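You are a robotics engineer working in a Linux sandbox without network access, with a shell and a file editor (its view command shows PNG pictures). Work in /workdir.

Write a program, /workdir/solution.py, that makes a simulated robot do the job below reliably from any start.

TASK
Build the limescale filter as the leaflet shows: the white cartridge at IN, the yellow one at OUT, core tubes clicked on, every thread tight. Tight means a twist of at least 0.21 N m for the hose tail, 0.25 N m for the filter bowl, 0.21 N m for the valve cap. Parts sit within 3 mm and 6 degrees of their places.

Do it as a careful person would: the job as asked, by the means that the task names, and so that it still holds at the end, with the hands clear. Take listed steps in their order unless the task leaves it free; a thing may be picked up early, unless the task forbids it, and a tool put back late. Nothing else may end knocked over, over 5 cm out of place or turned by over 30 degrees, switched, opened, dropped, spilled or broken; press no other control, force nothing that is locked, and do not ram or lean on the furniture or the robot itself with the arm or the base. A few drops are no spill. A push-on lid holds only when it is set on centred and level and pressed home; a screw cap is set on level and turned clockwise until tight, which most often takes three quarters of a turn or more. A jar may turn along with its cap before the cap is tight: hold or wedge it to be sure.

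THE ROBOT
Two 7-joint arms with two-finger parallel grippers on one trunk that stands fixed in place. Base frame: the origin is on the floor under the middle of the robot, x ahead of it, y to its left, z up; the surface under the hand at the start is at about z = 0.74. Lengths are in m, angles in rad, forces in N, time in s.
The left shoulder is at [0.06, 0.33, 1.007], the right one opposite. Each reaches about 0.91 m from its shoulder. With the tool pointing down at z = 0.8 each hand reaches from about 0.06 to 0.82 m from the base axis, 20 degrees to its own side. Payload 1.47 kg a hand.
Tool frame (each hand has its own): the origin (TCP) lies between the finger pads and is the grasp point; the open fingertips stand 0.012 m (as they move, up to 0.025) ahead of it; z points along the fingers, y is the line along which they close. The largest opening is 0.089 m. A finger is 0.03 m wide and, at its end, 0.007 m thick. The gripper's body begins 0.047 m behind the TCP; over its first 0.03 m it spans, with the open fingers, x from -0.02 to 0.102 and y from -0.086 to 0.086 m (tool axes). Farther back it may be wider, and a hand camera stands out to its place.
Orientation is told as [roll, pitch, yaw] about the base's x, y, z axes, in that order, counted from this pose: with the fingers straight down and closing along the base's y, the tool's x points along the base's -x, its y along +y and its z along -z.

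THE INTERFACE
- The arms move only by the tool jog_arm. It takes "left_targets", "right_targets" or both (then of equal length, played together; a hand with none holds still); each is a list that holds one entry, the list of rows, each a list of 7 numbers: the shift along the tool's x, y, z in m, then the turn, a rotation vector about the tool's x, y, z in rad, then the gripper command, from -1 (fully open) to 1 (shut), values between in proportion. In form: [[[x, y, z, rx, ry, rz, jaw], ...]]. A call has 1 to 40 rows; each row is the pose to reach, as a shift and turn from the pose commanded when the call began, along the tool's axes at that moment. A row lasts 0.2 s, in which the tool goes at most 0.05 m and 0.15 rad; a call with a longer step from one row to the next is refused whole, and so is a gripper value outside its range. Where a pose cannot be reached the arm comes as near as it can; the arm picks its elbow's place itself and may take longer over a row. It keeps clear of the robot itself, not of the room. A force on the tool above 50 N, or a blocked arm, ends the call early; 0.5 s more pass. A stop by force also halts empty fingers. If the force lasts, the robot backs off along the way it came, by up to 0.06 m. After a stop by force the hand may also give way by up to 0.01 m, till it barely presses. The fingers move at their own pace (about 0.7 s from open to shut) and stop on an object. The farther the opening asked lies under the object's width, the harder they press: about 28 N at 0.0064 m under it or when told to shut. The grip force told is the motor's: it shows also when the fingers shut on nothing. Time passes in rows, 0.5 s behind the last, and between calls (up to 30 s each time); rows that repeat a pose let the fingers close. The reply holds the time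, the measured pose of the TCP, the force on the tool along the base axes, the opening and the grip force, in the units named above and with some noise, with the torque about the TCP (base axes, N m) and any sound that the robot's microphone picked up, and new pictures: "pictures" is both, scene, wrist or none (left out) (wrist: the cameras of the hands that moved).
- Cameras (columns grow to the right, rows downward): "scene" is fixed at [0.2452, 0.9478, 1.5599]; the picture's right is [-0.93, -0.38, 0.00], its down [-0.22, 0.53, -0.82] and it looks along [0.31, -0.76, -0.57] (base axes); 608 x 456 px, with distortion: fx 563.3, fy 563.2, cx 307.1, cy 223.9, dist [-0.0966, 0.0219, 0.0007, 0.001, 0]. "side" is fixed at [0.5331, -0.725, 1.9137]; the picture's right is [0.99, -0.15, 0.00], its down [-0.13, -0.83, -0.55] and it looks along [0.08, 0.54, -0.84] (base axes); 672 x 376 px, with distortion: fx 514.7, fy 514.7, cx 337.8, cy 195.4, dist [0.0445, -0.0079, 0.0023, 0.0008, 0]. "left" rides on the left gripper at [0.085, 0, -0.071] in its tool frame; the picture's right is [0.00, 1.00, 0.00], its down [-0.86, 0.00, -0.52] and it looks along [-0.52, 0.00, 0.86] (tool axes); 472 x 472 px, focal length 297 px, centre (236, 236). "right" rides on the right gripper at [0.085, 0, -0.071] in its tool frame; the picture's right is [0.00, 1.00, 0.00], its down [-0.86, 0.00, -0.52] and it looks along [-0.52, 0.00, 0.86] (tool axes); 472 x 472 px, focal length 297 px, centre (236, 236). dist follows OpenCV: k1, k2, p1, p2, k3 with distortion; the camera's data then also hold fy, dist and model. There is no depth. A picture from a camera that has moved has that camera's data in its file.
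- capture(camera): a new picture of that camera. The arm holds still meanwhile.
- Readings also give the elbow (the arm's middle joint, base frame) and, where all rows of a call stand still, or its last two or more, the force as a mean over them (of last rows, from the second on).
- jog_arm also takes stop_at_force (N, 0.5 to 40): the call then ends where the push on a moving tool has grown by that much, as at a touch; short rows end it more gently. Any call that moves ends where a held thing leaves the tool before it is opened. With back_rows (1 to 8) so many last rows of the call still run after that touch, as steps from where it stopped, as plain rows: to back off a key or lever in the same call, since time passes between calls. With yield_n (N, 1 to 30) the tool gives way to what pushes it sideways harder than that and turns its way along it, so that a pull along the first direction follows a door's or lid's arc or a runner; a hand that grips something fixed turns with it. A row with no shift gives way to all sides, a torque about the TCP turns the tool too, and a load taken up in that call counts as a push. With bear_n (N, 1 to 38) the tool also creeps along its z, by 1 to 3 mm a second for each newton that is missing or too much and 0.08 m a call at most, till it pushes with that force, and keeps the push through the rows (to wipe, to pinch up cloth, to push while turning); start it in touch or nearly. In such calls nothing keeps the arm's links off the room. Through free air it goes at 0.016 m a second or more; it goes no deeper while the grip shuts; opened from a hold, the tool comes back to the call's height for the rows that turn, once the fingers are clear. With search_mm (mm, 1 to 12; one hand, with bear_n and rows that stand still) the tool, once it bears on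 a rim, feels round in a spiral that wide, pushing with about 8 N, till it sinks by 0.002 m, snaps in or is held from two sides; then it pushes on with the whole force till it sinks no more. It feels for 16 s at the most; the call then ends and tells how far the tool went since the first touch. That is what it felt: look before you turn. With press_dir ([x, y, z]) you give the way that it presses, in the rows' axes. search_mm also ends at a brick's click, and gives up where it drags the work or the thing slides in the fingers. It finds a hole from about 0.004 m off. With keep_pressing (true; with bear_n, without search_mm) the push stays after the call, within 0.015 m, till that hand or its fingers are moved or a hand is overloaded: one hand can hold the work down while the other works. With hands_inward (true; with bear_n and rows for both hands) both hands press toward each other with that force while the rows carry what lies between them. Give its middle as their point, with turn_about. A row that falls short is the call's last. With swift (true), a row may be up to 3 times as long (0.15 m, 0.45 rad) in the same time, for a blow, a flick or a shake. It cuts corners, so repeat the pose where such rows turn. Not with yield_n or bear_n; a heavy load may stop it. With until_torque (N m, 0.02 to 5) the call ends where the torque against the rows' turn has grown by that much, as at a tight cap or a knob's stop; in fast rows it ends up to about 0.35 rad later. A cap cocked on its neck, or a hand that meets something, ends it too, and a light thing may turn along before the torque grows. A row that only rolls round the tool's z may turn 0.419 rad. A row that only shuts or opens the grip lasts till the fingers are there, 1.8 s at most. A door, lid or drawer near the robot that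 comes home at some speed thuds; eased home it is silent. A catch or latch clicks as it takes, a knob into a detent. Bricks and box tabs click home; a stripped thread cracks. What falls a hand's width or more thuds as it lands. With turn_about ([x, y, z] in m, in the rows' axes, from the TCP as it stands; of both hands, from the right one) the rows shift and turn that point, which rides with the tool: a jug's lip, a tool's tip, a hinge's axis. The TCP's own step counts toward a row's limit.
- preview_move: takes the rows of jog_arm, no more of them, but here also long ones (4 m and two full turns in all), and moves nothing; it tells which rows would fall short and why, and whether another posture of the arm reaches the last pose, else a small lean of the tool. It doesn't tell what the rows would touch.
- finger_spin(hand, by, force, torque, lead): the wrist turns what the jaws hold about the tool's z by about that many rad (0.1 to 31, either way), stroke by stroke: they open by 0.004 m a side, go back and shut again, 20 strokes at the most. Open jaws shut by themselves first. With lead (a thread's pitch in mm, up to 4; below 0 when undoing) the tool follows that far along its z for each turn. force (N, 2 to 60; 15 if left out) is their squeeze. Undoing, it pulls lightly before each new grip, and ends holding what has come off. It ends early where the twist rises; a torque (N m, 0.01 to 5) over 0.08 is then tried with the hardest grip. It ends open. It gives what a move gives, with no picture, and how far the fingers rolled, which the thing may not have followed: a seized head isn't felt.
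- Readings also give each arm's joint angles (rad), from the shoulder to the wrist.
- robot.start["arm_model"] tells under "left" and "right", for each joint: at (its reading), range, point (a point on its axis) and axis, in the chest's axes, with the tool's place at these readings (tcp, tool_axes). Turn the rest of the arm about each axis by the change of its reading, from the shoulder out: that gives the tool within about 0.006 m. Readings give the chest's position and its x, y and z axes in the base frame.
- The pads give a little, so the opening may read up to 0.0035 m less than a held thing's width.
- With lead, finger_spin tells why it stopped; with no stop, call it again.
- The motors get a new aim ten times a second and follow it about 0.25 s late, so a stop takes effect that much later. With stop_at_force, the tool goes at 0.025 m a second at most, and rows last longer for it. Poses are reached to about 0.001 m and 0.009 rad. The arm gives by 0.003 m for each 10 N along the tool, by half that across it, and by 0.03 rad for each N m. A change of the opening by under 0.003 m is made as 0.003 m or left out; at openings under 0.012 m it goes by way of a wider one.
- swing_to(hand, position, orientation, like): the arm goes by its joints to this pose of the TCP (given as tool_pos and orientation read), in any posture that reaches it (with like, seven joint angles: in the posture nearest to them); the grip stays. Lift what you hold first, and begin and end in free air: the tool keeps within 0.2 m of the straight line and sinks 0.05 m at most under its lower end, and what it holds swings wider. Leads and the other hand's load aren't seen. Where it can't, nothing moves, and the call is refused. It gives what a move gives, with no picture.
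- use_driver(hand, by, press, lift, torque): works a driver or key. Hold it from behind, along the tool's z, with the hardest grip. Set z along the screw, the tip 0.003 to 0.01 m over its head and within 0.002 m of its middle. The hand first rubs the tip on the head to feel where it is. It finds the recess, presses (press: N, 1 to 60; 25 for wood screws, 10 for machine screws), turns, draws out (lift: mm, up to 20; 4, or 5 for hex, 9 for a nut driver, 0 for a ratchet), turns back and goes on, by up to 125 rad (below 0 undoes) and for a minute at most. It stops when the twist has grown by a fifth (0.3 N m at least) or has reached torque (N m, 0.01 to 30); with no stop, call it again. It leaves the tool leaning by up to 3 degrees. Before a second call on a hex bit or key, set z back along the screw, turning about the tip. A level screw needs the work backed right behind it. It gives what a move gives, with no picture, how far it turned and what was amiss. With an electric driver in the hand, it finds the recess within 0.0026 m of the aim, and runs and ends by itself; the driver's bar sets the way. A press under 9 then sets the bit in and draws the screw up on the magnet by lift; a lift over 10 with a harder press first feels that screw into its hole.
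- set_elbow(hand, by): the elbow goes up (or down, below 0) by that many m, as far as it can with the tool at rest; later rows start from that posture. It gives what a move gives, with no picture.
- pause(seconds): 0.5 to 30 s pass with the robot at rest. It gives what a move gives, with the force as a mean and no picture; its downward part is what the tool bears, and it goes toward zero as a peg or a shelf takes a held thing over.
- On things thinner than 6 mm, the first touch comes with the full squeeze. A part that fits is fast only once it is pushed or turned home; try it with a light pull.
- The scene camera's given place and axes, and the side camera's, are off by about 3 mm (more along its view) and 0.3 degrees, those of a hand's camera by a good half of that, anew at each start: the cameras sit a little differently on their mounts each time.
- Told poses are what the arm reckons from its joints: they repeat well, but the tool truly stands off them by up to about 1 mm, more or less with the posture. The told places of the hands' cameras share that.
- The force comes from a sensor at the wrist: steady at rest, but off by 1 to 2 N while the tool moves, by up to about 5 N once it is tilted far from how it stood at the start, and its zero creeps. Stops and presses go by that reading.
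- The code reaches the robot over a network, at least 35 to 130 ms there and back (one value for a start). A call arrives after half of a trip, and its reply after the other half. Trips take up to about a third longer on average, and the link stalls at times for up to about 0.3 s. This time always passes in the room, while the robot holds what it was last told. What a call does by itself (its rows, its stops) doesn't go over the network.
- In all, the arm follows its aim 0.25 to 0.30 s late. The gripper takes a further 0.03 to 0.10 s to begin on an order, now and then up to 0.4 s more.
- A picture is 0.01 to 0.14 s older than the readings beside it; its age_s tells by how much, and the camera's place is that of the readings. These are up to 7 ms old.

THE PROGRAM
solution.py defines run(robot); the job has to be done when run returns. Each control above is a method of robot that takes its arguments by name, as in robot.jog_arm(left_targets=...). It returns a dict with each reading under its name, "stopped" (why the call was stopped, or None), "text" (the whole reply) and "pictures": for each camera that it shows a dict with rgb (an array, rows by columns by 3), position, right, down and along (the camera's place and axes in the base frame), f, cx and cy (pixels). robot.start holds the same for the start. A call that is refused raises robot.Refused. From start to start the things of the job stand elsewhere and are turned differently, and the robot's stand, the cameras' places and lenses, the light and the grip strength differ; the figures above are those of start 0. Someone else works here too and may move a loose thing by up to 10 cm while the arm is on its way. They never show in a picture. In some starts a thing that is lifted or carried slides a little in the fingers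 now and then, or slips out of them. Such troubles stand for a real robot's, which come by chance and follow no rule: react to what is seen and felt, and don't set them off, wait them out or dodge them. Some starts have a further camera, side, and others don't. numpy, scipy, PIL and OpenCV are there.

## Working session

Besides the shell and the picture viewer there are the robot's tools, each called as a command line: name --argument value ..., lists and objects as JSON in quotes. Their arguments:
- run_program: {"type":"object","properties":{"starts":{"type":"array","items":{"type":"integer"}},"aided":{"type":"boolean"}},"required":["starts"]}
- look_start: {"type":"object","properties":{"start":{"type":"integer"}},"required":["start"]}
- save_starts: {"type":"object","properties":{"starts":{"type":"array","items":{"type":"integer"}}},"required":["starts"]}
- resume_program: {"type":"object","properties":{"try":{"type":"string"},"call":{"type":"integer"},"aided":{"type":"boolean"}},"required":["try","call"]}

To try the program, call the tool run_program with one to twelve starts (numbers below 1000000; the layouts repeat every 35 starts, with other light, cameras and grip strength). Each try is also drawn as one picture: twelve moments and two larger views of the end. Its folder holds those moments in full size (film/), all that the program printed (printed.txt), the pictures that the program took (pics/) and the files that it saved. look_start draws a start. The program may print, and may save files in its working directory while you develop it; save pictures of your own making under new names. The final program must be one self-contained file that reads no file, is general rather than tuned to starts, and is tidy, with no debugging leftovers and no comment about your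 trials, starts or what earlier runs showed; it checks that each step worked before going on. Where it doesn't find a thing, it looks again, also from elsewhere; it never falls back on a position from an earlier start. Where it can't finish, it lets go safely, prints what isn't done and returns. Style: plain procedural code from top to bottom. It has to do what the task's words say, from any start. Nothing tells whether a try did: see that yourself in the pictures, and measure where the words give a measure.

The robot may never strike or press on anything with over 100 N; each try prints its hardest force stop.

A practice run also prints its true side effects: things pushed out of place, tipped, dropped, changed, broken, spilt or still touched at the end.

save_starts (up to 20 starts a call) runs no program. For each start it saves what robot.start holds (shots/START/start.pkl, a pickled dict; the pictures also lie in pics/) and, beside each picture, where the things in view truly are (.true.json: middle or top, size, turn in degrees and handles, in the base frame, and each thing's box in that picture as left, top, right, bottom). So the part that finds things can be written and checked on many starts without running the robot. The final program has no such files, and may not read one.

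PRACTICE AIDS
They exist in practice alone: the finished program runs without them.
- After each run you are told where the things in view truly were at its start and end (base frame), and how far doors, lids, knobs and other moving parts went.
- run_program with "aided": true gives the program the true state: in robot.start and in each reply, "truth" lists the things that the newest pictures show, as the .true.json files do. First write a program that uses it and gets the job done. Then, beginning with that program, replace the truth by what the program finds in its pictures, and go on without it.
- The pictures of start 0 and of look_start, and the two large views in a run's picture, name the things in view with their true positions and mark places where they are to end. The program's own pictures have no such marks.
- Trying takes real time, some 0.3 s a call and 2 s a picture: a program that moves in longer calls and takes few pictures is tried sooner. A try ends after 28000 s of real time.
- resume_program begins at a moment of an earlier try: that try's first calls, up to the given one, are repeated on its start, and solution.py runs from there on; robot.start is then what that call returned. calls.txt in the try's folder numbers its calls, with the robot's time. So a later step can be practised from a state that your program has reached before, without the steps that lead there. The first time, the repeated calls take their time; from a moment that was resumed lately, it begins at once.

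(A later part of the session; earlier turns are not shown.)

```bash
cd /workdir; cat src/c_move.py src/d_plan.py
```

```text
# ---------------------------------------------------------------- moving the arms


def command(name, **arguments):
    try:
        now.reply = getattr(now.robot, name)(**arguments)
    except now.robot.Refused as refusal:
        raise Trouble(f'{name} was refused: {refusal}') from refusal
    return now.reply


def reading(hand, name):
    return np.array(now.reply[f'{hand}_{name}'], float)


def pose(hand):
    """The TCP's place and the tool's axes."""
    return reading(hand, 'tool_pos'), Rotation.from_euler('xyz', reading(hand, 'orientation')).as_matrix() @ FINGERS_DOWN


def shoulder(hand):
    return np.array([0.06, 0.33 * SIDE[hand], 1.007])


def bearing(hand, point):
    """The direction from the shoulder to the point, seen from above."""
    offset = point - shoulder(hand)
    return np.arctan2(offset[..., 1], offset[..., 0])


def tool_axes(yaw, lean=(0, 0)):
    """The tool with its fingers down, turned by yaw and then leant about a level axis."""
    return turn([*lean, 0]) @ turn(yaw * UP) @ FINGERS_DOWN


def yaw_and_lean(axes):
    lean = unit(np.cross(axes[:, 2], UP)) * tilt_of(-axes[:, 2])
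    level = turn(-lean) @ axes @ FINGERS_DOWN
    return np.arctan2(level[1, 0], level[0, 0]), lean[:2]


def winding(hand, point, yaw):
    """How far the last joint is wound from its stop, where the camera faces the shoulder."""
    return (SIDE[hand] * (yaw - bearing(hand, point))) % (2 * np.pi)


def wound(hand, point, amount):
    """The upright tool at this point with its last joint wound by that much."""
    return np.array(point, float), tool_axes(bearing(hand, np.array(point)) + SIDE[hand] * amount)


def wrist(hand, points, axes):
    """Where the forearm ends when the TCP is at these points."""
    flange = points - 0.247 * axes[:, 2]
    back = (shoulder(hand) - flange) * [1, 1, 0]
    return flange + 0.076 * unit(back - (back @ axes[:, 2])[..., None] * axes[:, 2])


def spare_reach(hand, points, axes=FINGERS_DOWN):
    return 0.649 - np.linalg.norm(wrist(hand, points, axes) - shoulder(hand), axis=-1)


def rows_for(hand, poses):
    """The poses as shifts and turns from the tool's present pose, with the gripper's command."""
    point, axes = pose(hand)
    jaw = float(np.clip(1 - 2 * now.opening[hand] / WIDEST, -1, 1))
    return [[*map(float, axes.T @ (to_point - point)), *map(float, Rotation.from_matrix(axes.T @ to_axes).as_rotvec()), jaw]
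            for to_point, to_axes in poses]


def jog(rows, **options):
    """Plays each hand's rows; tells whether the call was stopped early."""
    stopped = command('jog_arm', **{f'{hand}_targets': [rows[hand]] for hand in rows}, **options)['stopped']
    if stopped and 'left the tool' in stopped:
        raise Trouble('the part slipped out of the fingers')
    return bool(stopped)


def between(start, goal, step=0.04, angle=0.125):
    """Poses on the straight line to the goal, a row apart."""
    rotation = Rotation.from_matrix(goal[1] @ start[1].T).as_rotvec()
    count = int(max(np.linalg.norm(goal[0] - start[0]) / step, np.linalg.norm(rotation) / angle)) + 1
    return [(start[0] + share * (goal[0] - start[0]), turn(share * rotation) @ start[1])
            for share in np.arange(1, count + 1) / count]


def follow(paths):
    """Takes each hand along its poses through free air."""
    for first in range(0, max(map(len, paths.values())), 22):
        last = min(first + 22, max(map(len, paths.values())))
        pieces = {hand: [path[min(row, len(path) - 1)] for row in range(first, last)] for hand, path in paths.items()}
        if jog({hand: rows_for(hand, piece) for hand, piece in pieces.items()}):
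            raise Trouble(f'the arm was stopped: {now.reply["stopped"]}')
        for hand, piece in pieces.items():
            if np.abs(rows_for(hand, piece[-1:])[0][:6] / np.repeat([0.006, 0.04], 3)).max() > 1:
                raise Trouble(f'the {hand} hand did not get where it was sent')


def shift(hand, offset, step=0.04):
    point, axes = pose(hand)
    follow({hand: between((point, axes), (point + offset, axes), step)})


def nudge(hand, error, tolerance):
    """Shifts the hand until the offset that error() gives is small on the level."""
    trace = [mm(error())]  #D
    for gain in 1, 0.7, 0.6, 0.5:
        if np.linalg.norm(error() * [1, 1, 0.3]) > tolerance:
            shift(hand, gain * error())
            trace.append(mm(error()))  #D
    log('   nudge', *trace) if len(trace) > 3 else None  #D


def feel(hand, offset, force):
    """Moves slowly by the offset; tells whether something stopped the hand."""
    point, axes = pose(hand)
    step = max(0.003, np.linalg.norm(offset) / 20)
    return jog({hand: rows_for(hand, between((point, axes), (point + offset, axes), step))}, stop_at_force=force)


def stay(hand, rows, **options):
    return jog({hand: rows_for(hand, [pose(hand)] * rows)}, **options)


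def set_opening(hand, opening):
    """Moves the fingers; returns the gap that they come to."""
    now.opening[hand] = min(opening, WIDEST)
    stay(hand, 2)
    return float(reading(hand, 'finger_gap'))


def look(hand):
    picture = now.robot.capture(camera=hand)['pictures'][hand]
    return make_view(hand, picture, *pose(hand), float(reading(hand, 'finger_gap')))


# ---------------------------------------------------------------- keeping clear


@cache
def hand_points(gap):
    """Points of the hand in the tool frame and the room that each needs under it; the fingertips come first."""
    tip, pad, wide = tip_length(max(gap - 0.016, 0.018)), gap / 2, [-0.0145, 0, 0.0145]
    finger = np.vstack([box(wide, [pad, pad + 0.007], [tip]), box([-0.009, 0.009], [pad + 0.014], [tip - 0.010])])
    link = np.vstack([box(wide[::2], [pad, pad + 0.014], [tip - 0.022]), box(wide, [pad, pad + 0.021], [tip - 0.038]),
                      box(wide[::2], [pad + 0.031], [-0.040]), box(wide, [max(pad + 0.042, 0.062)], [-0.060])])
    sides = np.linspace(-0.053, 0.053, 6)
    body = [box([-0.022, 0, 0.022], sides, [-0.047]), box([-0.031, 0.031], sides, [-0.1]),
            box([-0.0375, 0.0375], sides, [-0.125, -0.15]), box([-0.058, -0.04], [-0.025, 0, 0.025], [-0.075, -0.115]),
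            box([0.072, 0.088, 0.104], [-0.016, 0, 0.016], [-0.06]), box([0.106], [-0.016, 0.016], [-0.078, -0.095])]
    body += [np.column_stack([0.042 * spokes(10), np.full(10, -back)]) for back in (0.18, 0.21, 0.24, 0.27, 0.3)]
    points = np.vstack([finger, finger * [1, -1, 1], link, link * [1, -1, 1], *body])
    return points, np.where(np.arange(len(points)) < 2 * len(finger), 0.0012, 0.005)


def seated(kind, socket, head=None):
    """The part as it sits when it is fitted."""
    spot = spot_of(socket, now.head if head is None else head)
    return new_part(kind, spot + (FITTING[kind].seat + LENGTH[kind] / 2) * UP)


def surroundings(but=None):
    """The solids of the head and of all parts except one."""
    parts = [part for part in now.loose if part is not but] + [seated(*step) for step in now.fitted]
    return head_solids(now.head) + solids_of(parts)


def height_map(but=None):
    """How high things rise over each cell of the grid."""
    heights = (now.floor + now.clutter).astype(np.float32)
    for solid in surroundings(but):
        top = np.zeros(GRID, np.float32)
        fill_grid(top, solid, float(solid[:, 2].max()))
        heights = np.maximum(heights, top)
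    return heights


def clearance(heights, hand, points, axes, gap, load=None):
    """For the tool at each of these points: the least height of hand, wrist and load over what is below."""
    local, room = hand_points(round(gap, 3))
    if load is not None:
        local, room = np.vstack([local, load]), np.append(room, np.zeros(len(load)))
    body = points[..., None, :] + local @ axes.T
    joint = wrist(hand, points, axes)[..., None, :]
    forearm = joint + unit(shoulder(hand) - joint) * np.linspace(-0.03, 0.12, 6)[:, None]
    forearm = np.concatenate([forearm + offset for offset in box([-0.025, 0.025], [-0.025, 0.025], [-0.045])], axis=-2)
    return np.minimum((body[..., 2] - room - heights[cells_of(body)]).min(axis=-1),
                      (forearm[..., 2] - heights[cells_of(forearm)]).min(axis=-1))


def way(hand, start, goal):
    """Poses up, across and down to the goal, no higher than needed, without winding the wrist past its stop."""
    (yaw, lean), (goal_yaw, goal_lean) = yaw_and_lean(start[1]), yaw_and_lean(goal[1])
    amount = winding(hand, start[0], yaw)
    amount += 2 * np.pi * np.round((reading(hand, 'joint angles')[6] + np.pi - amount) / (2 * np.pi))
    yaw, goal_yaw = (bearing(hand, point) + SIDE[hand] * value
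                     for point, value in ((start[0], amount), (goal[0], winding(hand, goal[0], goal_yaw))))
    count = int(max(np.linalg.norm(goal[0] - start[0]) / 0.038,
                    np.hypot(goal_yaw - yaw, np.linalg.norm(goal_lean - lean)) / 0.115)) + 1
    poses = [(start[0] + share * (goal[0] - start[0]),
              tool_axes(yaw + share * (goal_yaw - yaw), lean + share * (goal_lean - lean)))
             for share in np.linspace(0, 1, 4 * count + 1)]
    heights = cv2.dilate(height_map(), disc(0.012))
    load = None if now.held[hand] is None else rims(now.held[hand]).reshape(-1, 3)
    gaps = float(reading(hand, 'finger_gap')), now.opening[hand] if load is None else 0.02
    needed = np.array([point[2] + max(0, 0.012 - min(clearance(heights, hand, point, axes, gap, load) for gap in gaps))
                       for point, axes in poses])
    if load is None and np.linalg.norm((goal[0] - start[0])[:2]) > 0.04:  # above any part, wherever it may stand by now
        needed = np.maximum(needed, [min(0.865, point[2] + 3 * spare_reach(hand, point, axes)) for point, axes in poses])
    needed = ndimage.maximum_filter1d(needed, 9, mode='nearest')[::4]
    needed = np.minimum(np.maximum.accumulate(needed), np.maximum.accumulate(needed[::-1])[::-1])
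    corners = [start] + [(np.append(point[:2], z), axes) for (point, axes), z in zip(poses[::4], needed)] + [goal]
    return [step for before, after in zip(corners, corners[1:]) for step in between(before, after, 0.045, 0.14)
            if np.abs(after[0] - before[0]).max() + np.abs(after[1] - before[1]).max() > 1e-4] or [goal]


def outstretched(hand, heading, amount):
    """A high pose of the hand at which the upper arm leans a little forward."""
    return wound(hand, shoulder(hand) + 0.55 * direction(heading, np.pi / 2), amount)


def parking(hand):
    return outstretched(hand, 0.45 * SIDE[hand], 1.0)


def untwist(hand):
    """Swings the arm back to its natural posture: the shoulder winds up when the upper arm passes the upright."""
    heading = SIDE[hand] * np.clip(SIDE[hand] * bearing(hand, pose(hand)[0]), -0.6, 0.45)
    amount = np.clip(reading(hand, 'joint angles')[6] + np.pi, 1.0, 5.2)
    follow({hand: way(hand, pose(hand), outstretched(hand, heading, amount))})
    before = reading(hand, 'joint angles')  #D
    command('swing_to', hand=hand, position=now.reply[f'{hand}_tool_pos'], orientation=now.reply[f'{hand}_orientation'],
            like=[float(-SIDE[hand] * heading), 0.25, 0, 1.65, 0, 1.25, float(amount - np.pi)])
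    log('   untwist', hand, before.round(2), reading(hand, 'joint angles').round(2), extra(now.reply))  #D


def make_way_for(hand):
    """Parks the other hand at its side."""
    for other in set(SIDE) - {hand}:
        if np.linalg.norm(pose(other)[0] - parking(other)[0]) > 0.02:
            follow({other: way(other, pose(other), parking(other))})


def travel(hand, goal):
    make_way_for(hand)
    follow({hand: way(hand, pose(hand), goal)})


def preview(hand, goals):
    """What the arm says to the usual way to the first pose, and from there to the others."""
    path = way(hand, pose(hand), goals[0])
    poses = path[::-(len(path) // 14 + 1)][::-1] + goals[1:]
    try:
        return now.robot.preview_move(**{f'{hand}_targets': [rows_for(hand, poses)]})['text']
    except now.robot.Refused:
        return 'it would fall short'


def reachable(hand, goals):
    """Whether the arm gets to these poses; a wound-up shoulder is put right first."""
    make_way_for(hand)
    answer, twist = preview(hand, goals), np.abs(reading(hand, 'joint angles')[[0, 2]]).max()
    if twist > 1.9 or (twist > 0.7 and 'joint 1' in answer):
        untwist(hand)
        answer = preview(hand, goals)
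    return 'fall short' not in answer


# ---------------------------------------------------------------- choosing grips and places


def grip_width(kind):
    return 0.0108 if kind == 'gasket' else 2 * FITTING[kind].grip[0]


def open_width(kind):
    return grip_width(kind) + (0.012 if kind == 'gasket' else 0.016)


def up_in_tool(slant):
    """A direction in the tool frame that slants from the fingers' line toward the camera."""
    return np.array([np.sin(slant), 0, -np.cos(slant)])


def ways_down(part):
    """How a part held like this (tool frame) can be set down, the best first.

    Each is a merit, the tool's slant, and how far the hand then stays above the part's lowest point.
    """
    slant = np.arctan2(part.axis[0], -part.axis[2])
    local, room = hand_points(round(open_width(part.kind), 3))
    options = [(3 - 4 * left, slant - np.sign(slant) * left)
               for left in np.arange(0, min(FITTING[part.kind].rights_itself, abs(slant)) + 1e-6, 0.07)]
    options.append((0, slant - np.copysign(np.pi / 2, slant)))
    return [(merit - 0.3 * abs(lean), lean,
             (local @ up_in_tool(lean) - room).min() - (rims(part) @ up_in_tool(lean)).min())
            for merit, lean in options if -1.06 < -lean < 1.06]


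@cache
def holds(kind, straight):
    """Ways to hold a part, by its slant in the fingers: its axis, its middles (tool frame) and their merits."""
    tip = tip_length(grip_width(kind))
    usual = np.array([0, 0, tip + FITTING[kind].tips - LENGTH[kind] / 2])
    if kind == 'gasket':
        return [(-UP, usual + box([0], [-0.0226, 0.0226], [0]), np.full(2, 3.0))]
    if straight:
        return [(-UP, usual[None], np.array([3.0]))]
    _, low, high = FITTING[kind].grip
    found = []
    for slant in np.radians(np.arange(-172.5, 180.1, 7.5)):
        axis, middles = up_in_tool(slant), box(np.arange(-0.04, 0.0401, 0.0015), [0], np.arange(-0.05, 0.04, 0.0015) + tip)
        spine = middles[:, None] + (np.linspace(low, high, 31)[:, None] - LENGTH[kind] / 2) * axis
        on_pad = (np.abs(spine[..., 0]) < 0.0135) & (spine[..., 2] < tip - 0.001) & (spine[..., 2] > tip - 0.033)
        contact = on_pad.mean(axis=1) * (high - low)
        centred = new_part(kind, [0, 0, 0], axis)
        merits = np.full(len(middles), -np.inf)
        for merit, lean, room in ways_down(centred):
            merits = np.maximum(merits, np.where(room - middles @ up_in_tool(lean) > 0.0005, merit, -np.inf))
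        depth = np.minimum(tip - spine[..., 2], 0.0145 - np.abs(spine[..., 0])).max(axis=1)
        merits += 1.5 * ramp(contact / min(high - low, 0.022), 0, 0.8) + ramp(depth, 0, 0.007) - 8 * np.linalg.norm(middles - [0, 0, tip - 0.012], axis=1)
        good = (contact > min(0.3 * (high - low), 0.012)) & (middles[:, 2] + rims(centred)[..., 2].min() > -0.03)
        good &= np.isfinite(merits)
        if good.any():
            order = np.flatnonzero(good)[np.argsort(-merits[good])]
            found.append((axis, middles[order], merits[order]))
    return found


def ease_of(hand, points, axes, gap, maps, lift):
    """How well the hand does at these points for room, reach and winding: 0 at best, minus infinity if not at all."""
    tight, roomy = maps
    reach = np.minimum(spare_reach(hand, points, axes), spare_reach(hand, points + lift * UP, axes))
    amount = np.abs(winding(hand, points, yaw_and_lean(axes)[0]) - np.pi)
    possible = (clearance(tight, hand, points, axes, gap) > 0) & (reach > 0.003) & (amount < 2.55)
    crowding = sum(clearance(heights, hand, points, axes, gap) < 0 for heights in roomy)
    return np.where(possible, -0.4 * crowding - ramp(reach, 0.03, 0) - 0.6 * ramp(amount, 2.0, 2.6)
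                    - ramp(reach, 0.3, 0.45), -np.inf)


def clearance_maps(but=None):
    """Height maps widened by the least margin, and by more comfortable ones."""
    heights = height_map(but)
    return cv2.dilate(heights, disc(0.002)), [cv2.dilate(heights, disc(margin)) for margin in (0.006, 0.012, 0.02)]


def approach(part, axes):
    """The offset from a grip to where the fingers are clear above the part, square to their closing line."""
    heading = unit(UP - axes[2, 1] * axes[:, 1])
    return heading * (np.ptp(rims(part) @ heading) * 0.65 + 0.025)


def grips(part, hands, straight):
    """Ways for these hands to take the part, the best first: merit, hand, pose, and the part in the tool frame."""
    maps, gap, found = clearance_maps(part), open_width(part.kind), []
    if part.kind == 'gasket':
        maps = maps[0] - 0.001, [heights - 0.001 for heights in maps[1]]
    tips = hand_points(round(gap, 3))[0][:16]
    closings = spokes(32) @ across(part.axis)
    for (axis, middles, merits), closing in product(holds(part.kind, straight), closings[np.abs(closings[:, 2]) < 0.6]):
        axes = (np.column_stack([part.axis, closing, np.cross(part.axis, closing)])
                @ np.array([axis, [0, 1, 0], np.cross(axis, [0, 1, 0])]))
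        lean = tilt_of(-axes[:, 2])
        if lean > 1.06:
            continue
        points = part.middle - middles @ axes.T
        ends = points[:, None] + tips @ axes.T
        free = np.flatnonzero((ends[..., 2] - maps[0][cells_of(ends)]).min(axis=1) > 0.0012)
        chosen = free[np.unique(np.geomspace(1, len(free), 10).astype(int)) - 1] if len(free) else free
        for hand in hands if len(chosen) else ():
            back = approach(part, axes)
            merit = merits[chosen] + ease_of(hand, points[chosen], axes, gap, maps, back[2] + 0.025)
            for share in 0.3, 0.6, 1:
                merit[clearance(maps[0], hand, points[chosen] + share * back, axes, gap) < 0] = -np.inf
            best = merit.argmax()
            sight = np.linspace(part.middle, points[chosen[best]] + back + axes @ CAMERA, 16)[2:]
            hidden = (sight[:, 2] < maps[0][cells_of(sight)]).any()
            drawback = 0.5 * lean + 2 * abs(closing[2]) + 1.5 * hidden
            drawback += 2 * closing[0] ** 2 * (part.kind == 'gasket')  # along its sticks, the fingers rest on both
            if np.isfinite(merit[best]):
                found.append((merit[best] - drawback, hand, (points[chosen[best]], axes),
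                              new_part(part.kind, middles[chosen[best]], axis)))
    return sorted(found, key=lambda grip: -grip[0])


def hands_for(kind, socket, head):
    """The hands that reach the socket with this part from straight above."""
    return [hand for hand in SIDE if reach_to(hand, kind, socket, head) > 0]


def reach_to(hand, kind, socket, head):
    fitting = FITTING[kind]
    return spare_reach(hand, spot_of(socket, head) + (max(fitting.gates[0], 0.82) + fitting.tips + 0.04) * UP)


def places(hand, users):
    """Where and how the held part can be set down on the bare table for one of the users, the best first."""
    held, maps = now.held[hand], clearance_maps()
    _, lean, _ = max(ways_down(held), key=lambda option: option[0] + 1000 * min(option[2], 0))
    up = up_in_tool(lean)
    standing = up @ held.axis > 0.7
    room = ndimage.distance_transform_edt((now.bare > 0) & (maps[0] < TABLE + 0.001)) * CELL
    room = room[::8, ::8] - (RADIUS[held.kind] if standing else np.hypot(RADIUS[held.kind], LENGTH[held.kind] / 2))
    spots = CORNER + 8 * CELL * np.argwhere(room > 0.012)
    spots = np.column_stack([spots, np.full(len(spots), TABLE + held.middle @ up - (rims(held) @ up).min())])
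    above = spots + 0.12 * UP
    merits = (2 * ramp(room[room > 0.012], 0.01, 0.055) - 2 * ramp(spots[:, 0], 0.40, 0.32)
              + 0.5 * (np.minimum(*[spare_reach(user, above) for user in SIDE]) > 0.02)
              + 5 * (np.max([spare_reach(user, above) for user in users], axis=0) > 0.02)
              - np.linalg.norm(spots - pose(hand)[0], axis=1))
    found = []
    for yaw in np.arange(16) * np.pi / 8:
        axes = tool_axes(yaw) @ turn([0, lean, 0])
        points = spots - axes @ held.middle
        merit = merits + ease_of(hand, points + 0.001 * UP, axes, open_width(held.kind), maps, 0.06)
        if not standing:  # across the arm's line it is easiest to take up again
            merit -= 1.5 * np.abs(unit(spots - shoulder(hand)) @ axes @ held.axis)
        found += [(merit[best], (points[best], axes)) for best in np.argsort(-merit)[:2] if np.isfinite(merit[best])]
    return [goal for _, goal in sorted(found, key=lambda place: -place[0])]


def poses_over(hand, kind, socket):
    """Poses of the hand that hold the part straight in its seat, the best first."""
    held, part, maps = now.held[hand], seated(kind, socket), clearance_maps()
    if kind == 'gasket':
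        part.middle[2] = SOCKET[socket][4] + 0.005
    found = []
    for yaw in np.arange(32) * np.pi / 16:
        axes = tool_axes(yaw)
        point = part.middle - axes @ held.middle
        lift = max(FITTING[kind].gates[0] - foot_of(part)[2], 0) + 0.02
        merit = ease_of(hand, point + 0.001 * UP, axes, grip_width(kind) + 0.01, maps, lift)
        roll = abs(winding(hand, point, yaw) - np.pi - reading(hand, 'joint angles')[6])
        found += [(merit - 0.05 * roll, (point, axes))] * bool(np.isfinite(merit))
    return [goal for _, goal in sorted(found, key=lambda place: -place[0])]
```

```bash
cd /workdir; cat src/e_look.py; cat dev/devtools.py
```

```text
# ---------------------------------------------------------------- knowing where things are


def sweep(offset):
    """Pictures of the whole table, taken by both hands at once."""
    views = []
    for x, y in (0.45, 0.125), (0.45, 0.365), (0.68, 0.365), (0.66, 0.125):
        follow({hand: way(hand, pose(hand), wound(hand, [x - offset, 0.05 + SIDE[hand] * y, 1.0], 0.3 + 12 * offset))
                for hand in SIDE})
        views += [look(hand) for hand in SIDE]
    return views


def views_around(hand, place, height):
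    """Pictures of the place from three sides."""
    offset = place[:2] - shoulder(hand)[:2]
    spot = np.append(shoulder(hand)[:2] + offset * min(1, 0.675 / np.linalg.norm(offset)), height)
    views = []
    for amount in (0.4, 1.9, 3.4)[::1 if reading(hand, 'joint angles')[6] < -1 else -1]:
        travel(hand, wound(hand, spot, amount))
        views.append(look(hand))
    return views


def nearest_hand(place):
    return min(SIDE, key=lambda hand: np.linalg.norm(place[:2] - shoulder(hand)[:2]))


def find_head(offset):
    """Finds the head and fits each hand's camera on it; returns the pictures taken."""
    now.opening = dict.fromkeys(SIDE, WIDEST)
    views = sweep(offset)
    head = search_head(views)
    if head is None:
        raise Trouble('the head is not in view')
    for hand in SIDE:
        views += views_around(hand, head, 0.93 if not now.fitted else 0.96)
        hide(views, solids_of(seated(*step, head) for step in now.fitted if step[0] != 'gasket'))
        head, share = fit_mount(head, [view for view in views if view.hand == hand])
        log('mount', hand, head.round(4), round(share, 2), (now.mount_error[hand] * 1000).round(1), 'sag', mm(now.sag))  #D
        if share < 0.4:
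            raise Trouble('the head is not where it seemed to be')
    now.head, now.head_known = head, True
    return views


def missing_kinds():
    """The parts that are neither fitted, nor held, nor known to stand anywhere."""
    kinds = [kind for kind, socket in STEPS if (kind, socket) not in now.fitted]
    for part in now.loose + [held for held in now.held.values() if held]:
        kinds.remove(part.kind)
    return kinds


def add_parts(views, sure):
    known = now.loose + now.phantoms + [seated(*step) for step in now.fitted]
    found = search_parts(missing_kinds(), views, known, sure)
    now.loose += found
    log('found', ' '.join(describe(part) for part in found), 'missing', missing_kinds())  #D


def survey():
    """Finds the head, the parts and the free table."""
    now.loose, now.sweeps = [], now.sweeps + 1
    views = find_head(0.03 * ((now.sweeps - 1) % 3))
    map_ground(views[:8], [])
    add_parts(views, sure=False)
    map_ground(views[:8], surroundings())


def find_missing():
    """Looks for lost parts: around the place where one was last seen, then all over the table."""
    views = []
    if missing_kinds() and now.lost_at is not None:
        views = views_around(nearest_hand(now.lost_at), now.lost_at, 0.97)
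        add_parts(views, sure=True)
    now.lost_at = None
    if missing_kinds():
        now.sweeps += 1
        add_parts(views + sweep(0.03 * (now.sweeps % 3)), sure=False)


def forget(part, why):
    now.loose = [other for other in now.loose if other is not part]
    now.lost_at = part.middle
    raise Trouble(f'the {part.kind} {why}')


def check_neighbours(view, place, but=None):
    """Makes sure that the parts near the place still are where they were."""
    for part in now.loose:
        if part is not but and np.linalg.norm((part.middle - place)[:2]) < 0.13:
            hide([view], surroundings(part))
            value, share = likeness(scan([part], [view], 6)[0], [view])
            log('   near', part.kind, round(value, 2), round(share, 2)) if value < 0.35 and share > 0.5 else None  #D
            if share > 0.7 and value < 0.12:
                forget(part, 'has been moved')
    hide([view], [])


def see_again(part, view):
    """Corrects the part's pose from a close picture; tells whether it has hardly changed."""
    seen, merit = sharpen(scan([part], [view], 8)[0], [view])
    if merit < 0.7:
        seen, merit = max((seen, merit), best_pose(part.kind, part.middle, [view], 16), key=lambda guess: guess[1])
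    log('   again', describe(part), '->', describe(seen), round(merit, 2)); overlay(view, [part, seen])  #D
    if merit < 0.45:
        forget(part, 'is not where it was')
    same = np.linalg.norm(seen.middle - part.middle) < 0.005 and seen.axis @ part.axis > 0.985
    part.middle, part.axis = seen.middle, seen.axis
    return same


def see_head(view, socket):
    """Corrects the head's place from a close picture, most exactly at this socket."""
    parts = now.loose + [seated(*step) for step in now.fitted if step[0] != 'gasket']
    hide([view], solids_of(parts) + (solids_of([held_part(view.hand)]) if now.held[view.hand] else []))
    head, share = fit_head(now.head, [view], 0.002, (5, 4, 3, 2, 1.5))
    if share < 0.45:
        head, share = max((head, share), fit_head(now.head, [view], 0.006, (16, 12, 8, 6, 4, 3, 2, 1.5)),
                          key=lambda guess: guess[1])
    before = now.head  #D
    if share < 0.25:
        now.head_known = False
        log('   head share', share); overlay(view, [], head)  #D
        raise Trouble('the head is not where it was')
    now.head = fit_head(head, [view], 0.001, (2, 1.5), socket)[0]
    log('   head', round(share, 2), mm(spot_of(socket, head) - spot_of(socket, before)), mm(spot_of(socket, now.head) - spot_of(socket, head)), 'yaw %.4f' % now.head[2])  #D
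    overlay(view, [held_part(view.hand)] if now.held[view.hand] else [], now.head)  #D


def held_part(hand):
    """The part in the hand, in the base frame."""
    (point, axes), held = pose(hand), now.held[hand]
    return new_part(held.kind, point + axes @ held.middle, axes @ held.axis)


def hold_as(hand, part):
    point, axes = pose(hand)
    now.held[hand] = new_part(part.kind, (part.middle - point) @ axes, part.axis @ axes)


def see_held(view):
    """Corrects the held part's place beside the fingers."""
    view.free[:-22] = 1
    before = now.held[view.hand]  #D
    seen, share = fit_part(held_part(view.hand), [view], [0.0015, 0.001, 0.0001], [0.002] * 3, frame=view.tool[1])
    hold_as(view.hand, seen)
    log('   held', mm(now.held[view.hand].middle), mm(now.held[view.hand].middle - before.middle), now.held[view.hand].axis.round(3), round(share, 2)); overlay(view, [seen])  #D


def see_slide(view):
    """Follows the held part if it has slid or turned in the fingers."""
    view.free[:-22] = 1
    part, axes = held_part(view.hand), pose(view.hand)[1]
    guesses = [fit_part(new_part(part.kind, part.middle - slide * UP, part.axis), [view], [0.0002, 0.0005, 0.002],
                        [0.003, 0.03, 0.003], frame=axes) for slide in np.arange(0, 0.013, 0.003)]
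    merits = [share + likeness(seen, [view])[0] - 0.1 * (index > 0) for index, (seen, share) in enumerate(guesses)]
    seen = guesses[int(np.argmax(merits))][0]
    log('   slide', mm((seen.middle - part.middle) @ axes), (seen.axis @ axes).round(3), np.round(merits, 2))  #D
    if np.linalg.norm(seen.middle - part.middle) > 0.002 or seen.axis @ part.axis < np.cos(0.05):
        hold_as(view.hand, seen)


def shows_seated(view, kind, socket):
    """Whether the picture shows the part in its seat."""
    view.free = view.clear.astype(np.float32)
    part = seated(kind, socket)
    seen, share = fit_part(part, [view], [0.0005, 0.0005, 0.002], [0.005] * 3)
    log('   seated', kind, mm(seen.middle - part.middle), round(share, 2), np.round(likeness(seen, [view]), 2)); overlay(view, [seen])  #D
    return True



# ================================================================ dev only
import os, pickle, json, time, traceback
from PIL import Image
DEV = SimpleNamespace(calls=0, troubles=0, n=0, t0=time.time())
def mm(v): return np.round(np.asarray(v, float) * 1000, 1)
def log(*a):
    with open('log.txt', 'a') as f: print(f'[{DEV.calls} {now.reply["clock"]:.0f}s r{time.time() - DEV.t0:.0f}]', *a, file=f)
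def extra(r):
    return ' | '.join(l for l in r['text'].split('\n') if not l.startswith(('clock', 'left_', 'right_', 'chest', 'truth', 'left joints allow', 'right joints allow')))[:260]
def describe(p):
    t = np.degrees(tilt_of(p.axis))
    return f"{p.kind[:3]}({p.middle[0]*1000:.1f},{p.middle[1]*1000:.1f},{p.middle[2]*1000:.1f}" + (f" t{t:.0f} y{np.degrees(np.arctan2(p.axis[1], p.axis[0])):.0f}" if t > 2 else '') + (f" m{p.value:.2f}" if hasattr(p, 'value') else '') + ')'
def overlay(view, parts, head=None):
    os.makedirs('ov', exist_ok=True); z = 2
    im = cv2.resize((255 * (np.clip(view.image, 0, 255) / 255) ** 0.8).astype(np.uint8), None, fx=z, fy=z, interpolation=cv2.INTER_CUBIC)
    sets = [part_outline(p, view) for p in parts] + ([head_outline(head, view)] if head is not None else [])
    for (q, _, w), col in zip(sets[::-1], [(255, 0, 255), (0, 255, 255), (255, 255, 0)]):
        for a in q[(w > 0) & is_free(view, q)]: cv2.circle(im, tuple(((a + 0.25) * z * 16).round().astype(int)), 14, col, -1, cv2.LINE_AA, 4)
    DEV.n += 1; Image.fromarray(im[::-1, ::-1]).save(f'ov/{DEV.calls:04d}_{DEV.n % 10}.jpg', quality=88)
def state():
    s = {k: v for k, v in vars(now).items() if k not in ('robot', 'candidates', 'ends')}
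    s['reply'] = {k: v for k, v in now.reply.items() if k != 'pictures'}
    return s
def dump():
    os.makedirs('st', exist_ok=True); import gzip
    pickle.dump(state(), gzip.open(f'st/{DEV.calls:04d}.pkl', 'wb', 1))
class Stop(BaseException): pass
def count_trouble():
    DEV.troubles += 1
    if DEV.troubles >= OPT.get('troubles', 99): raise Stop()
class Counted:
    def __init__(s, robot): s.r = robot; s.Refused = robot.Refused; s.start = robot.start
    def __getattr__(s, name):
        def call(**kw):
            if name == 'capture':
                os.makedirs('lk', exist_ok=True)
                pickle.dump({k: v for k, v in state().items() if k not in ('floor', 'clutter', 'bare', 'area')}, open(f'lk/{DEV.calls + 1:04d}.pkl', 'wb'))
            DEV.calls += 1
            try: r = getattr(s.r, name)(**kw)
            except s.Refused as e:
                DEV.calls -= 1; log('REFUSED', name, e); raise
            if name == 'preview_move':
                if 'fall short' in r['text']: log('   preview', r['text'][:200])
            elif 'heard' in r.get('text', '') or (r.get('stopped') and 'as much as was asked' not in r['stopped'] and name == 'jog_arm'): log('   NOTE', extra(r))
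            if r.get('clock', 0) > OPT.get('until', 1e9) or time.time() - DEV.t0 > OPT.get('real', 1e9): raise Stop()
            return r
        return call
OPT = json.load(open('/workdir/dev/options.json'))
def begin_dev():
    now.robot = Counted(now.robot); start = os.getcwd().split('start')[-1]
    if now.reply['clock'] > 0:
        import gzip
        s = pickle.load(gzip.open(OPT['state'])); DEV.calls = int(OPT['state'].split('/')[-1][:4]); s.pop('reply'); vars(now).update(s)
    if 'steps' in OPT: DEV.last = OPT['steps']
_run, _fit, _screw = run, fit, screw_on
def screw_on(hand, kind, socket):
    if kind not in OPT.get('nothreads', []): _screw(hand, kind, socket)
def fit(kind, socket):
    if len(now.fitted) >= OPT.get('steps', 99): raise Stop()
    if kind not in OPT.get('only', [kind]): return
    return _fit(kind, socket)
_stand, _set_on = stand_bowls_up, set_on
def stand_bowls_up():
    if 'bowl' in OPT.get('only', ['bowl']): _stand()
def set_on(hand, kind, socket):
    if kind == 'gasket' and 'miss' in OPT:
        a = np.random.uniform(0, 6.3); d = OPT['miss'] * np.array([np.cos(a), np.sin(a), 0]); log('MISS', mm(d)); now.held[hand].middle += d
    _set_on(hand, kind, socket)
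def run(robot):
    try: _run(robot)
    except Stop: log('STOPPED by dev limit')
    except Exception: log(traceback.format_exc()); raise
    log('END real %.0f' % (time.time() - DEV.t0))
```

```bash
cd /workdir; cat src/f_job.py
```

```text
# ---------------------------------------------------------------- taking and putting down


def upright(part):
    return tilt_of(part.axis) < 0.06


def best_grip(part, hands, straight):
    """The best grip that the arm can reach, or None."""
    options = grips(part, hands, straight)
    if part.kind in EITHER_WAY_UP and tilt_of(part.axis) > 0.7:
        part.axis = -part.axis
        options = sorted(options + grips(part, hands, straight), key=lambda grip: -grip[0])
    for merit, hand, (point, axes), held in options[:8]:
        if reachable(hand, [(point + approach(part, axes), axes), (point, axes)]):
            part.axis = axes @ held.axis
            log('grip', describe(part), hand, 'merit %.2f' % merit, mm(point), np.round(np.hstack(yaw_and_lean(axes)), 2), mm(held.middle), held.axis.round(2))  #D
            return hand, (point, axes), held
    return None


def feel_floor(hand, part):
    """Finds the exact height of a flat part by touching what it lies on."""
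    before = pose(hand)[0]  #D
    tips = FITTING[part.kind].tips
    if feel(hand, (part.middle[2] - LENGTH[part.kind] / 2 - 0.002 + tip_length(now.opening[hand]) - pose(hand)[0][2]) * UP, 2):
        log('   floor', mm(pose(hand)[0] - before), mm(pose(hand)[0][2] - tip_length(now.opening[hand]) - foot_of(part)[2]))  #D
        part.middle[2] = pose(hand)[0][2] - tip_length(now.opening[hand]) + LENGTH[part.kind] / 2
    height = foot_of(part)[2] + tips + tip_length(now.opening[hand])
    for _ in range(3):
        if abs(height - pose(hand)[0][2]) > 0.0005:
            shift(hand, 0.8 * (height - pose(hand)[0][2]) * UP)
    log('   floor rise', mm(pose(hand)[0][2] - height))  #D


def take(part, hands, straight):
    """Takes the part with one of these hands; returns that hand, or None if none has a way."""
    for _ in range(3):
        grip = best_grip(part, hands, straight)
        if grip is None:
            return None
        hand, (point, axes), held = grip
        now.opening[hand] = open_width(part.kind)
        travel(hand, (point + approach(part, axes), axes))
        view = look(hand)
        check_neighbours(view, part.middle, part)
        if see_again(part, view):
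            break
    else:
        forget(part, 'does not keep its place')
    swing = np.cross(axes @ held.axis, part.axis)
    axes = axes if straight else turn(swing * (1 if abs(part.axis[2]) > 0.7 else UP)) @ axes
    point, back = part.middle - axes @ held.middle, approach(part, axes)
    follow({hand: between(pose(hand), (point + back, axes))})
    if feel(hand, point - pose(hand)[0], 5) and np.linalg.norm(point - pose(hand)[0]) > 0.002:
        shift(hand, back)
        forget(part, 'was met too early')
    nudge(hand, lambda: point - pose(hand)[0], 0.0007)
    if part.kind == 'gasket':
        feel_floor(hand, part)
    gap = set_opening(hand, 0)
    log('   closed', gap, mm((pose(hand)[0] - point) @ axes))  #D
    if abs(gap + 0.001 - grip_width(part.kind)) > 0.004:
        set_opening(hand, open_width(part.kind))
        shift(hand, back)
        now.phantoms += [part] * (gap < 0.003)
        forget(part, 'was not between the fingers')
    now.loose = [other for other in now.loose if other is not part]
    hold_as(hand, part)
    now.held[hand].middle[1] = held.middle[1]
    if part.kind == 'gasket':
        see_held(look(hand))
    shift(hand, back)
    return hand


def release(hand, opening):
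    """Takes the push off the part and lets go of it."""
    feel(hand, 0.001 * UP, 1.5)
    now.held[hand] = None
    set_opening(hand, opening)


def put_down(hand, users):
    """Sets the held part on the bare table, upright if it can, in reach of one of the users."""
    goal = next(((point, axes) for point, axes in places(hand, users)[:8]
                 if reachable(hand, [(point + 0.02 * UP, axes), (point, axes)])), None)
    if goal is None:
        raise Trouble(f'there is no room for the {now.held[hand].kind}')
    log('put', mm(goal[0]), np.round(np.hstack(yaw_and_lean(goal[1])), 2))  #D
    travel(hand, (goal[0] + 0.02 * UP, goal[1]))
    touched = feel(hand, -0.028 * UP, 3)
    log('   touched', touched, mm(pose(hand)[0] - goal[0]))  #D
    part = held_part(hand)
    release(hand, open_width(part.kind))
    part = resting(part.kind, foot_of(part), UP) if part.axis[2] > 0.7 else part
    now.loose.append(part)
    shift(hand, approach(part, goal[1]))
    see_again(part, look(hand))


def move_to_table(part, users):
    """Stands the part up on the bare table; a neighbour that is in the way goes there first."""
    neighbours = sorted(now.loose, key=lambda other: np.linalg.norm(other.middle - part.middle))
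    for candidate in neighbours[:4]:
        hand = upright(candidate) and take(candidate, list(SIDE), True) or take(candidate, list(SIDE), False)
        if hand:
            return put_down(hand, users if candidate is part else list(SIDE))
    forget(part, 'cannot be reached')


def fetch(kind, socket):
    """Gets a part of this kind straight into a hand that reaches the socket; returns that hand."""
    users = hands_for(kind, socket, now.head)
    if not users:
        raise Trouble(f'the {socket} is out of reach')
    side = np.sign(spot_of(socket, now.head)[1] - now.head[1])
    for _ in range(6):
        part = max((part for part in now.loose if part.kind == kind), key=lambda part: side * part.middle[1], default=None)
        if part is None:
            raise Trouble(f'no {kind} was found')
        hand = upright(part) and take(part, users, True)
        if hand:
            return hand
        move_to_table(part, users)
    raise Trouble(f'the {kind} could not be stood up')


# ---------------------------------------------------------------- getting ready


def stand_bowls_up():
    """A lying bowl rolls at the least touch of the mat."""
    for _ in range(6):
        lying = [part for part in now.loose if part.kind == 'bowl' and not upright(part)]
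        if not lying:
            return
        move_to_table(lying[0], list(SIDE))


def least_reach(head):
    return min(max(reach_to(hand, kind, socket, head) for hand in SIDE)
               for kind, socket in STEPS if (kind, socket) not in now.fitted)


def in_the_way(offset):
    """The parts that the head would meet if it were shifted by this offset."""
    swept = np.zeros(GRID, np.uint8)
    fill_grid(swept, np.vstack([head_solids(now.head)[0], head_solids(now.head + offset)[0]]), 1)
    swept = cv2.dilate(swept, disc(0.006))
    return [part for part in now.loose if swept[cells_of(rims(part))].any()]


def head_grips():
    """Ways to take the head by a socket, the best first; the one in the middle pulls it straightest."""
    maps, found = clearance_maps(), []
    for hand, socket, amount, lean in product(SIDE, SOCKET, np.arange(1, 12) * np.pi / 6, (0, 0.08, 0.16, 0.24)):
        spot = spot_of(socket, now.head) + (BLOCK + 0.003 + 0.0145 * lean) * UP
        axes = wound(hand, spot, amount)[1]
        axes = axes @ turn([0, lean * np.sign(axes[:, 0] @ (spot - shoulder(hand))), 0])
        point = spot - axes[:, 2] * tip_length(2 * SOCKET[socket][2])
        merit = ease_of(hand, point, axes, 2 * SOCKET[socket][2] + 0.014, maps, 0.05)
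        if np.isfinite(merit):
            found.append((merit - 3 * lean - 50 * abs(SOCKET[socket][0]), hand, socket, (point, axes)))
    return [grip[1:] for grip in sorted(found, key=lambda grip: -grip[0])]


def pull_head(offset):
    """Slides the head over the mat by one of its sockets."""
    grip = next(((hand, socket, (point, axes)) for hand, socket, (point, axes) in head_grips()[:12]
                 if reachable(hand, [(point + 0.04 * UP, axes), (point, axes)])), None)
    if grip is None:
        raise Trouble('the head is out of reach')
    hand, socket, (point, axes) = grip
    width, point = 2 * SOCKET[socket][2], point - spot_of(socket, now.head)
    now.opening[hand] = width + 0.014
    travel(hand, (spot_of(socket, now.head) + point + 0.04 * UP, axes))
    view = look(hand)
    check_neighbours(view, now.head)
    see_head(view, socket)
    shift(hand, spot_of(socket, now.head) + point + 0.025 * UP - pose(hand)[0])
    if not feel(hand, -0.025 * UP, 5) and abs(set_opening(hand, 0) + 0.001 - width) < 0.004:
        start = pose(hand)[0]
        feel(hand, offset, 12)
        log('pulled', hand, socket, np.round(np.hstack(yaw_and_lean(axes)), 2), mm(offset), mm(pose(hand)[0] - start), now.reply['stopped'], reading(hand, 'contact_force'))  #D
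        now.head = now.head + (pose(hand)[0] - start) * [1, 1, 0]
    set_opening(hand, width + 0.014)
    shift(hand, 0.05 * UP)
    see_head(look(hand), socket)


def bring_head_near():
    """Pulls the head a few centimetres nearer if a socket is beyond the straight reach of both hands."""
    origin = now.head * [1, 1, 0] - now.pulled
    for _ in range(5):
        if least_reach(now.head) > (0.002 if now.pulled.any() else 0.006):
            return
        goals = [origin + offset for offset in box(np.arange(-0.045, 0, 0.003), np.arange(-0.03, 0.031, 0.003), [0])
                 if np.linalg.norm(offset) < 0.046]
        offsets = sorted((goal - now.head * [1, 1, 0] for goal in goals),
                         key=lambda offset: 0.05 * np.linalg.norm(offset) - min(least_reach(now.head + offset), 0.012))
        offset = min(offsets[:12], key=lambda offset: len(in_the_way(offset)))
        if in_the_way(offset):
            move_to_table(in_the_way(offset)[0], list(SIDE))
        else:
            pull_head(offset)
            now.pulled = now.head * [1, 1, 0] - origin


# ---------------------------------------------------------------- fitting a part


def foot_height(hand):
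    return foot_of(held_part(hand))[2]


def off_by(hand, socket, height):
    """From the held part's foot to this height over the socket."""
    return spot_of(socket, now.head) + height * UP - foot_of(held_part(hand))


def is_in(hand, gate, stop):
    """Whether the held part is nearer to its stop than to the rim before it."""
    return foot_height(hand) < stop + min(0.55 * (gate - stop), 0.003)


def lower(hand, socket, gate, stop):
    """Lines the held part up just over a rim and lowers it; tells whether it went in."""
    nudge(hand, lambda: off_by(hand, socket, gate + 0.0035), 0.0003)
    before = off_by(hand, socket, gate)  #D
    feel(hand, off_by(hand, socket, stop - 0.003), 4)
    log('   lower', 'gate', gate, mm(before), mm(off_by(hand, socket, stop)), bool(now.reply['stopped']), reading(hand, 'contact_force'), reading(hand, 'torque'))  #D
    return is_in(hand, gate, stop)


def enter(hand, socket, gate, stop):
    """Gets the held part past a rim: by sight, by sight from where it met the rim, then by feel."""
    if lower(hand, socket, gate, stop):
        return
    for sideways in 0.0007, -0.0007:
        shift(hand, 0.004 * UP)
        see_head(look(hand), socket)
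        now.held[hand].middle[0] += sideways
        if lower(hand, socket, gate, stop):
            return
        now.held[hand].middle[0] -= sideways
    stay(hand, 2, bear_n=8, search_mm=3)
    log('   search', extra(now.reply), mm(off_by(hand, socket, stop)))  #D
    feel(hand, 0.001 * UP, 1.5)
    feel(hand, min(stop - 0.003 - foot_height(hand), -0.001) * UP, 4)
    if not is_in(hand, gate, stop):
        raise Trouble(f'the {now.held[hand].kind} does not go on at the {socket}')


def set_on(hand, kind, socket):
    """Carries the held part over the socket and lowers it until it rests there."""
    fitting = FITTING[kind]
    rise = (fitting.gates[0] + 0.012 - fitting.seat) * UP if kind != 'gasket' else 0.009 * UP
    goal = next(((point + rise, axes) for point, axes in poses_over(hand, kind, socket)[:8]
                 if reachable(hand, [(point + rise, axes), (point, axes)])), None)
    if goal is None:
        raise Trouble(f'the {hand} hand has no way to the {socket}')
    travel(hand, goal)
    view = look(hand)
    see_slide(view)
    if tilt_of(held_part(hand).axis) > (0.06 if kind != 'gasket' else 0.3):
        raise Trouble(f'the {kind} has turned in the fingers')
    see_head(view, socket)
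    for gate, stop in zip(fitting.gates, [gate + 0.0065 for gate in fitting.gates[1:]] + [fitting.stop]):
        if gate != fitting.gates[0]:
            see_head(look(hand), socket)
        enter(hand, socket, gate, stop)


def click_on(hand):
    """Presses the tube onto its pin, and tries it with a light pull if no click was heard."""
    for force in 20, 26:
        stay(hand, 8, bear_n=force)
        clicked = 'snap' in now.reply['text'] or 'click' in now.reply['text']
        log('   press', force, extra(now.reply), mm(foot_height(hand) - BLOCK))  #D
        feel(hand, 0.003 * UP, 1.5)
        if clicked or feel(hand, 0.008 * UP, 4):
            return
        feel(hand, -0.012 * UP, 4)
    raise Trouble('the tube does not click on')


def press_gasket(hand, socket):
    """Pushes the gasket down its neck with a finger on either side, and from other sides if it sticks."""
    opening = 2 * SOCKET[socket][2] + 0.0034
    tips = tip_length(opening)
    yaw, _ = yaw_and_lean(pose(hand)[1])
    for roll in np.array([0, 1.4, 0.7]) * -SIDE[hand] * np.sign(reading(hand, 'joint angles')[6]):
        shift(hand, (0.822 + tips - pose(hand)[0][2]) * UP)
        now.opening[hand] = opening
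        point = spot_of(socket, now.head) + (0.818 + tips) * UP
        follow({hand: between(pose(hand), (point, tool_axes(yaw + roll)))})
        nudge(hand, lambda: point - pose(hand)[0], 0.0005)
        feel(hand, -0.037 * UP, 4)
        log('   gasket tips', mm(pose(hand)[0][2] - tips), reading(hand, 'finger_gap'), now.reply['stopped'] is not None)  #D
        if pose(hand)[0][2] - tips > BLOCK + 0.012:  # it hangs on the rim: draw it outward
            now.opening[hand] = opening + OPT.get('draw', 0.006)
            stay(hand, 6, bear_n=OPT.get('bear', 4))
            log('   drawn', mm(pose(hand)[0][2] - tips), reading(hand, 'finger_gap'), reading(hand, 'contact_force'), extra(now.reply))  #D
            feel(hand, min(BLOCK + tips - pose(hand)[0][2], -0.002) * UP, 4)
            log('   gasket tips', mm(pose(hand)[0][2] - tips), reading(hand, 'finger_gap'), now.reply['stopped'] is not None)  #D
        if pose(hand)[0][2] - tips < BLOCK + LENGTH['gasket'] + 0.002:
            return
    raise Trouble(f'the gasket does not go down the {socket}')


def idle_twist(hand):
    """What the torque about the upright reads with nothing to turn."""
    command('pause', seconds=1)
    return reading(hand, 'torque')[2]


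def centre_on(hand, kind, socket, foot, amount=None):
    """Puts the open hand upright around a screwed part whose foot is at this height."""
    point = spot_of(socket, now.head) + (foot + FITTING[kind].tips + tip_length(grip_width(kind))) * UP
    yaw = yaw_and_lean(pose(hand)[1])[0]
    roll = 0 if amount is None else SIDE[hand] * (amount - np.pi - reading(hand, 'joint angles')[6])
    count = int(abs(roll) / 0.13) + 1
    follow({hand: [(point, tool_axes(yaw + roll * (row + 1) / count)) for row in range(count)]})
    nudge(hand, lambda: point - pose(hand)[0], 0.0004)


def tighten(hand, kind):
    """Turns on in small steps, pressing so that the head stays put; tells whether the thread is tight.

    The fingers may slip round the corners of a nut, so that the twist comes and goes.
    """
    zero, felt, most = idle_twist(hand), 0.0, 0.0
    set_opening(hand, 0)
    stay(hand, 4, bear_n=10)
    trace = []  #D
    for _ in range(30):
        jog({hand: [[0, 0, 0, 0, 0, 0.04, 1]]})
        before, felt = felt, reading(hand, 'torque')[2] - zero
        most = max(most, (before + felt) / 2)
        trace.append('%.2f' % felt)  #D
        if most > 1.4 * THREAD[kind][1]:
            break
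    log('   tighten', 'zero %.3f' % zero, *trace, reading(hand, 'contact_force'), 'z', mm(pose(hand)[0][2]))  #D
    feel(hand, 0.003 * UP, 1.5)
    set_opening(hand, grip_width(kind) + 0.01)
    return most > 1.2 * THREAD[kind][1]


def spin(hand, kind, way):
    """Spins the part down its thread (way 1) or up it (-1) until that ends; returns how far the fingers rolled."""
    rolled = 0.0
    while rolled < 28:
        answer = command('finger_spin', hand=hand, by=way * (30 - rolled), force=15 if way > 0 else 30,
                         torque=0.12 if way > 0 else 0.6, lead=way * THREAD[kind][0])
        log('   spin', extra(answer), [k for k in answer if not k.startswith(('left', 'right'))], 'z', mm(pose(hand)[0][2]), reading(hand, 'finger_gap'), reading(hand, 'joint angles')[6])  #D
        rolled += max(abs(float(answer['text'].split('fingers rolled:')[1].split()[0])), 2)
        if answer['stopped']:
            break
    now.opening[hand] = grip_width(kind) + 0.01
    return rolled


def screw_on(hand, kind, socket):
    """Runs the thread down and tightens it; a part that jams early or never grips is taken off again."""
    fitting, rolled = FITTING[kind], 0.0
    centre_on(hand, kind, socket, fitting.stop)
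    for _ in range(2):
        rolled += spin(hand, kind, 1)
        if not 12 < rolled < 28:
            break
        room = np.pi + SIDE[hand] * reading(hand, 'joint angles')[6]
        centre_on(hand, kind, socket, fitting.seat, None if room > 1.6 else np.pi - SIDE[hand] * 1.2)
        if tighten(hand, kind):
            return
    centre_on(hand, kind, socket, fitting.stop)
    spin(hand, kind, -1)
    set_opening(hand, 0)
    now.held[hand] = new_part(kind, holds(kind, True)[0][1][0], -UP)
    if feel(hand, 0.012 * UP, 5):
        release(hand, grip_width(kind) + 0.01)
    raise Trouble(f'the {kind} at the {socket} does not come tight')


def fit(kind, socket):
    """One step of the leaflet."""
    hand = fetch(kind, socket)
    set_on(hand, kind, socket)
    if kind == 'tube':
        click_on(hand)
    release(hand, grip_width(kind) + 0.01)
    if kind == 'gasket':
        press_gasket(hand, socket)
    if kind in THREAD:
        screw_on(hand, kind, socket)
    top = max(FITTING[kind].seat + LENGTH[kind], SOCKET[socket][4])
    shift(hand, (top + 0.04 - pose(hand)[0][2]) * UP)
    now.fitted.append((kind, socket))
    view = look(hand)
    see_head(view, socket)
    shows_seated(view, kind, socket)


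# ---------------------------------------------------------------- the job


def clear_hands():
    """Lifts both hands clear, and sets down what one of them still holds."""
    for hand in SIDE:
        point, axes = pose(hand)
        if now.held[hand] and abs(reading(hand, 'finger_gap') - grip_width(now.held[hand].kind)) > 0.005:
            now.lost_at, now.held[hand] = point, None
        if point[2] < 0.9:
            jog({hand: rows_for(hand, between((point, axes), (point + min(0.9 - point[2], 0.08) * UP, axes)))})
        if now.held[hand]:
            put_down(hand, list(SIDE))


def persist(action, *arguments):
    """Does the action; after a trouble it clears up, looks again and starts the action anew."""
    for attempt in range(6):
        try:
            if attempt and action is not survey:
                clear_hands()
                find_missing() if now.head_known else survey()
            log('=====', action.__name__, *arguments); dump()  #D
            return action(*arguments)
        except Trouble as trouble:
            print(f'Trouble: {trouble}.')
            log('TROUBLE', trouble); count_trouble()  #D
    raise Trouble('the same step went wrong again and again')


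def let_go():
    """Leaves both hands empty and at their sides."""
    for _ in range(3):
        try:
            clear_hands()
            for hand in SIDE:
                make_way_for(hand)
            return
        except Trouble as trouble:
            print(f'Trouble: {trouble}.')


def run(robot):
    vars(now).update(
        robot=robot, reply=robot.start, opening=dict.fromkeys(SIDE, WIDEST), held=dict.fromkeys(SIDE),
        mount_error={hand: np.zeros(6) for hand in SIDE}, balance={hand: np.ones(3, np.float32) for hand in SIDE},
        floor=np.full(GRID, TABLE), clutter=np.full(GRID, 0.14), head=np.zeros(3), head_known=False,
        pulled=np.zeros(3), loose=[], fitted=[], phantoms=[], lost_at=None, sweeps=0)
    begin_dev()  #D
    try:
        persist(survey) if not now.head_known else None
        if missing_kinds():
            persist(find_missing)
        persist(stand_bowls_up)
        persist(bring_head_near)
        for step in STEPS:
            persist(fit, *step) if step not in now.fitted else None
    except Trouble as trouble:
        print(f'Stopped: {trouble}.')
    let_go()
    undone = [f'{kind} at the {socket}' for kind, socket in STEPS if (kind, socket) not in now.fitted]
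    print(f'Not done: {", ".join(undone)}.' if undone else 'The filter is built.')
```

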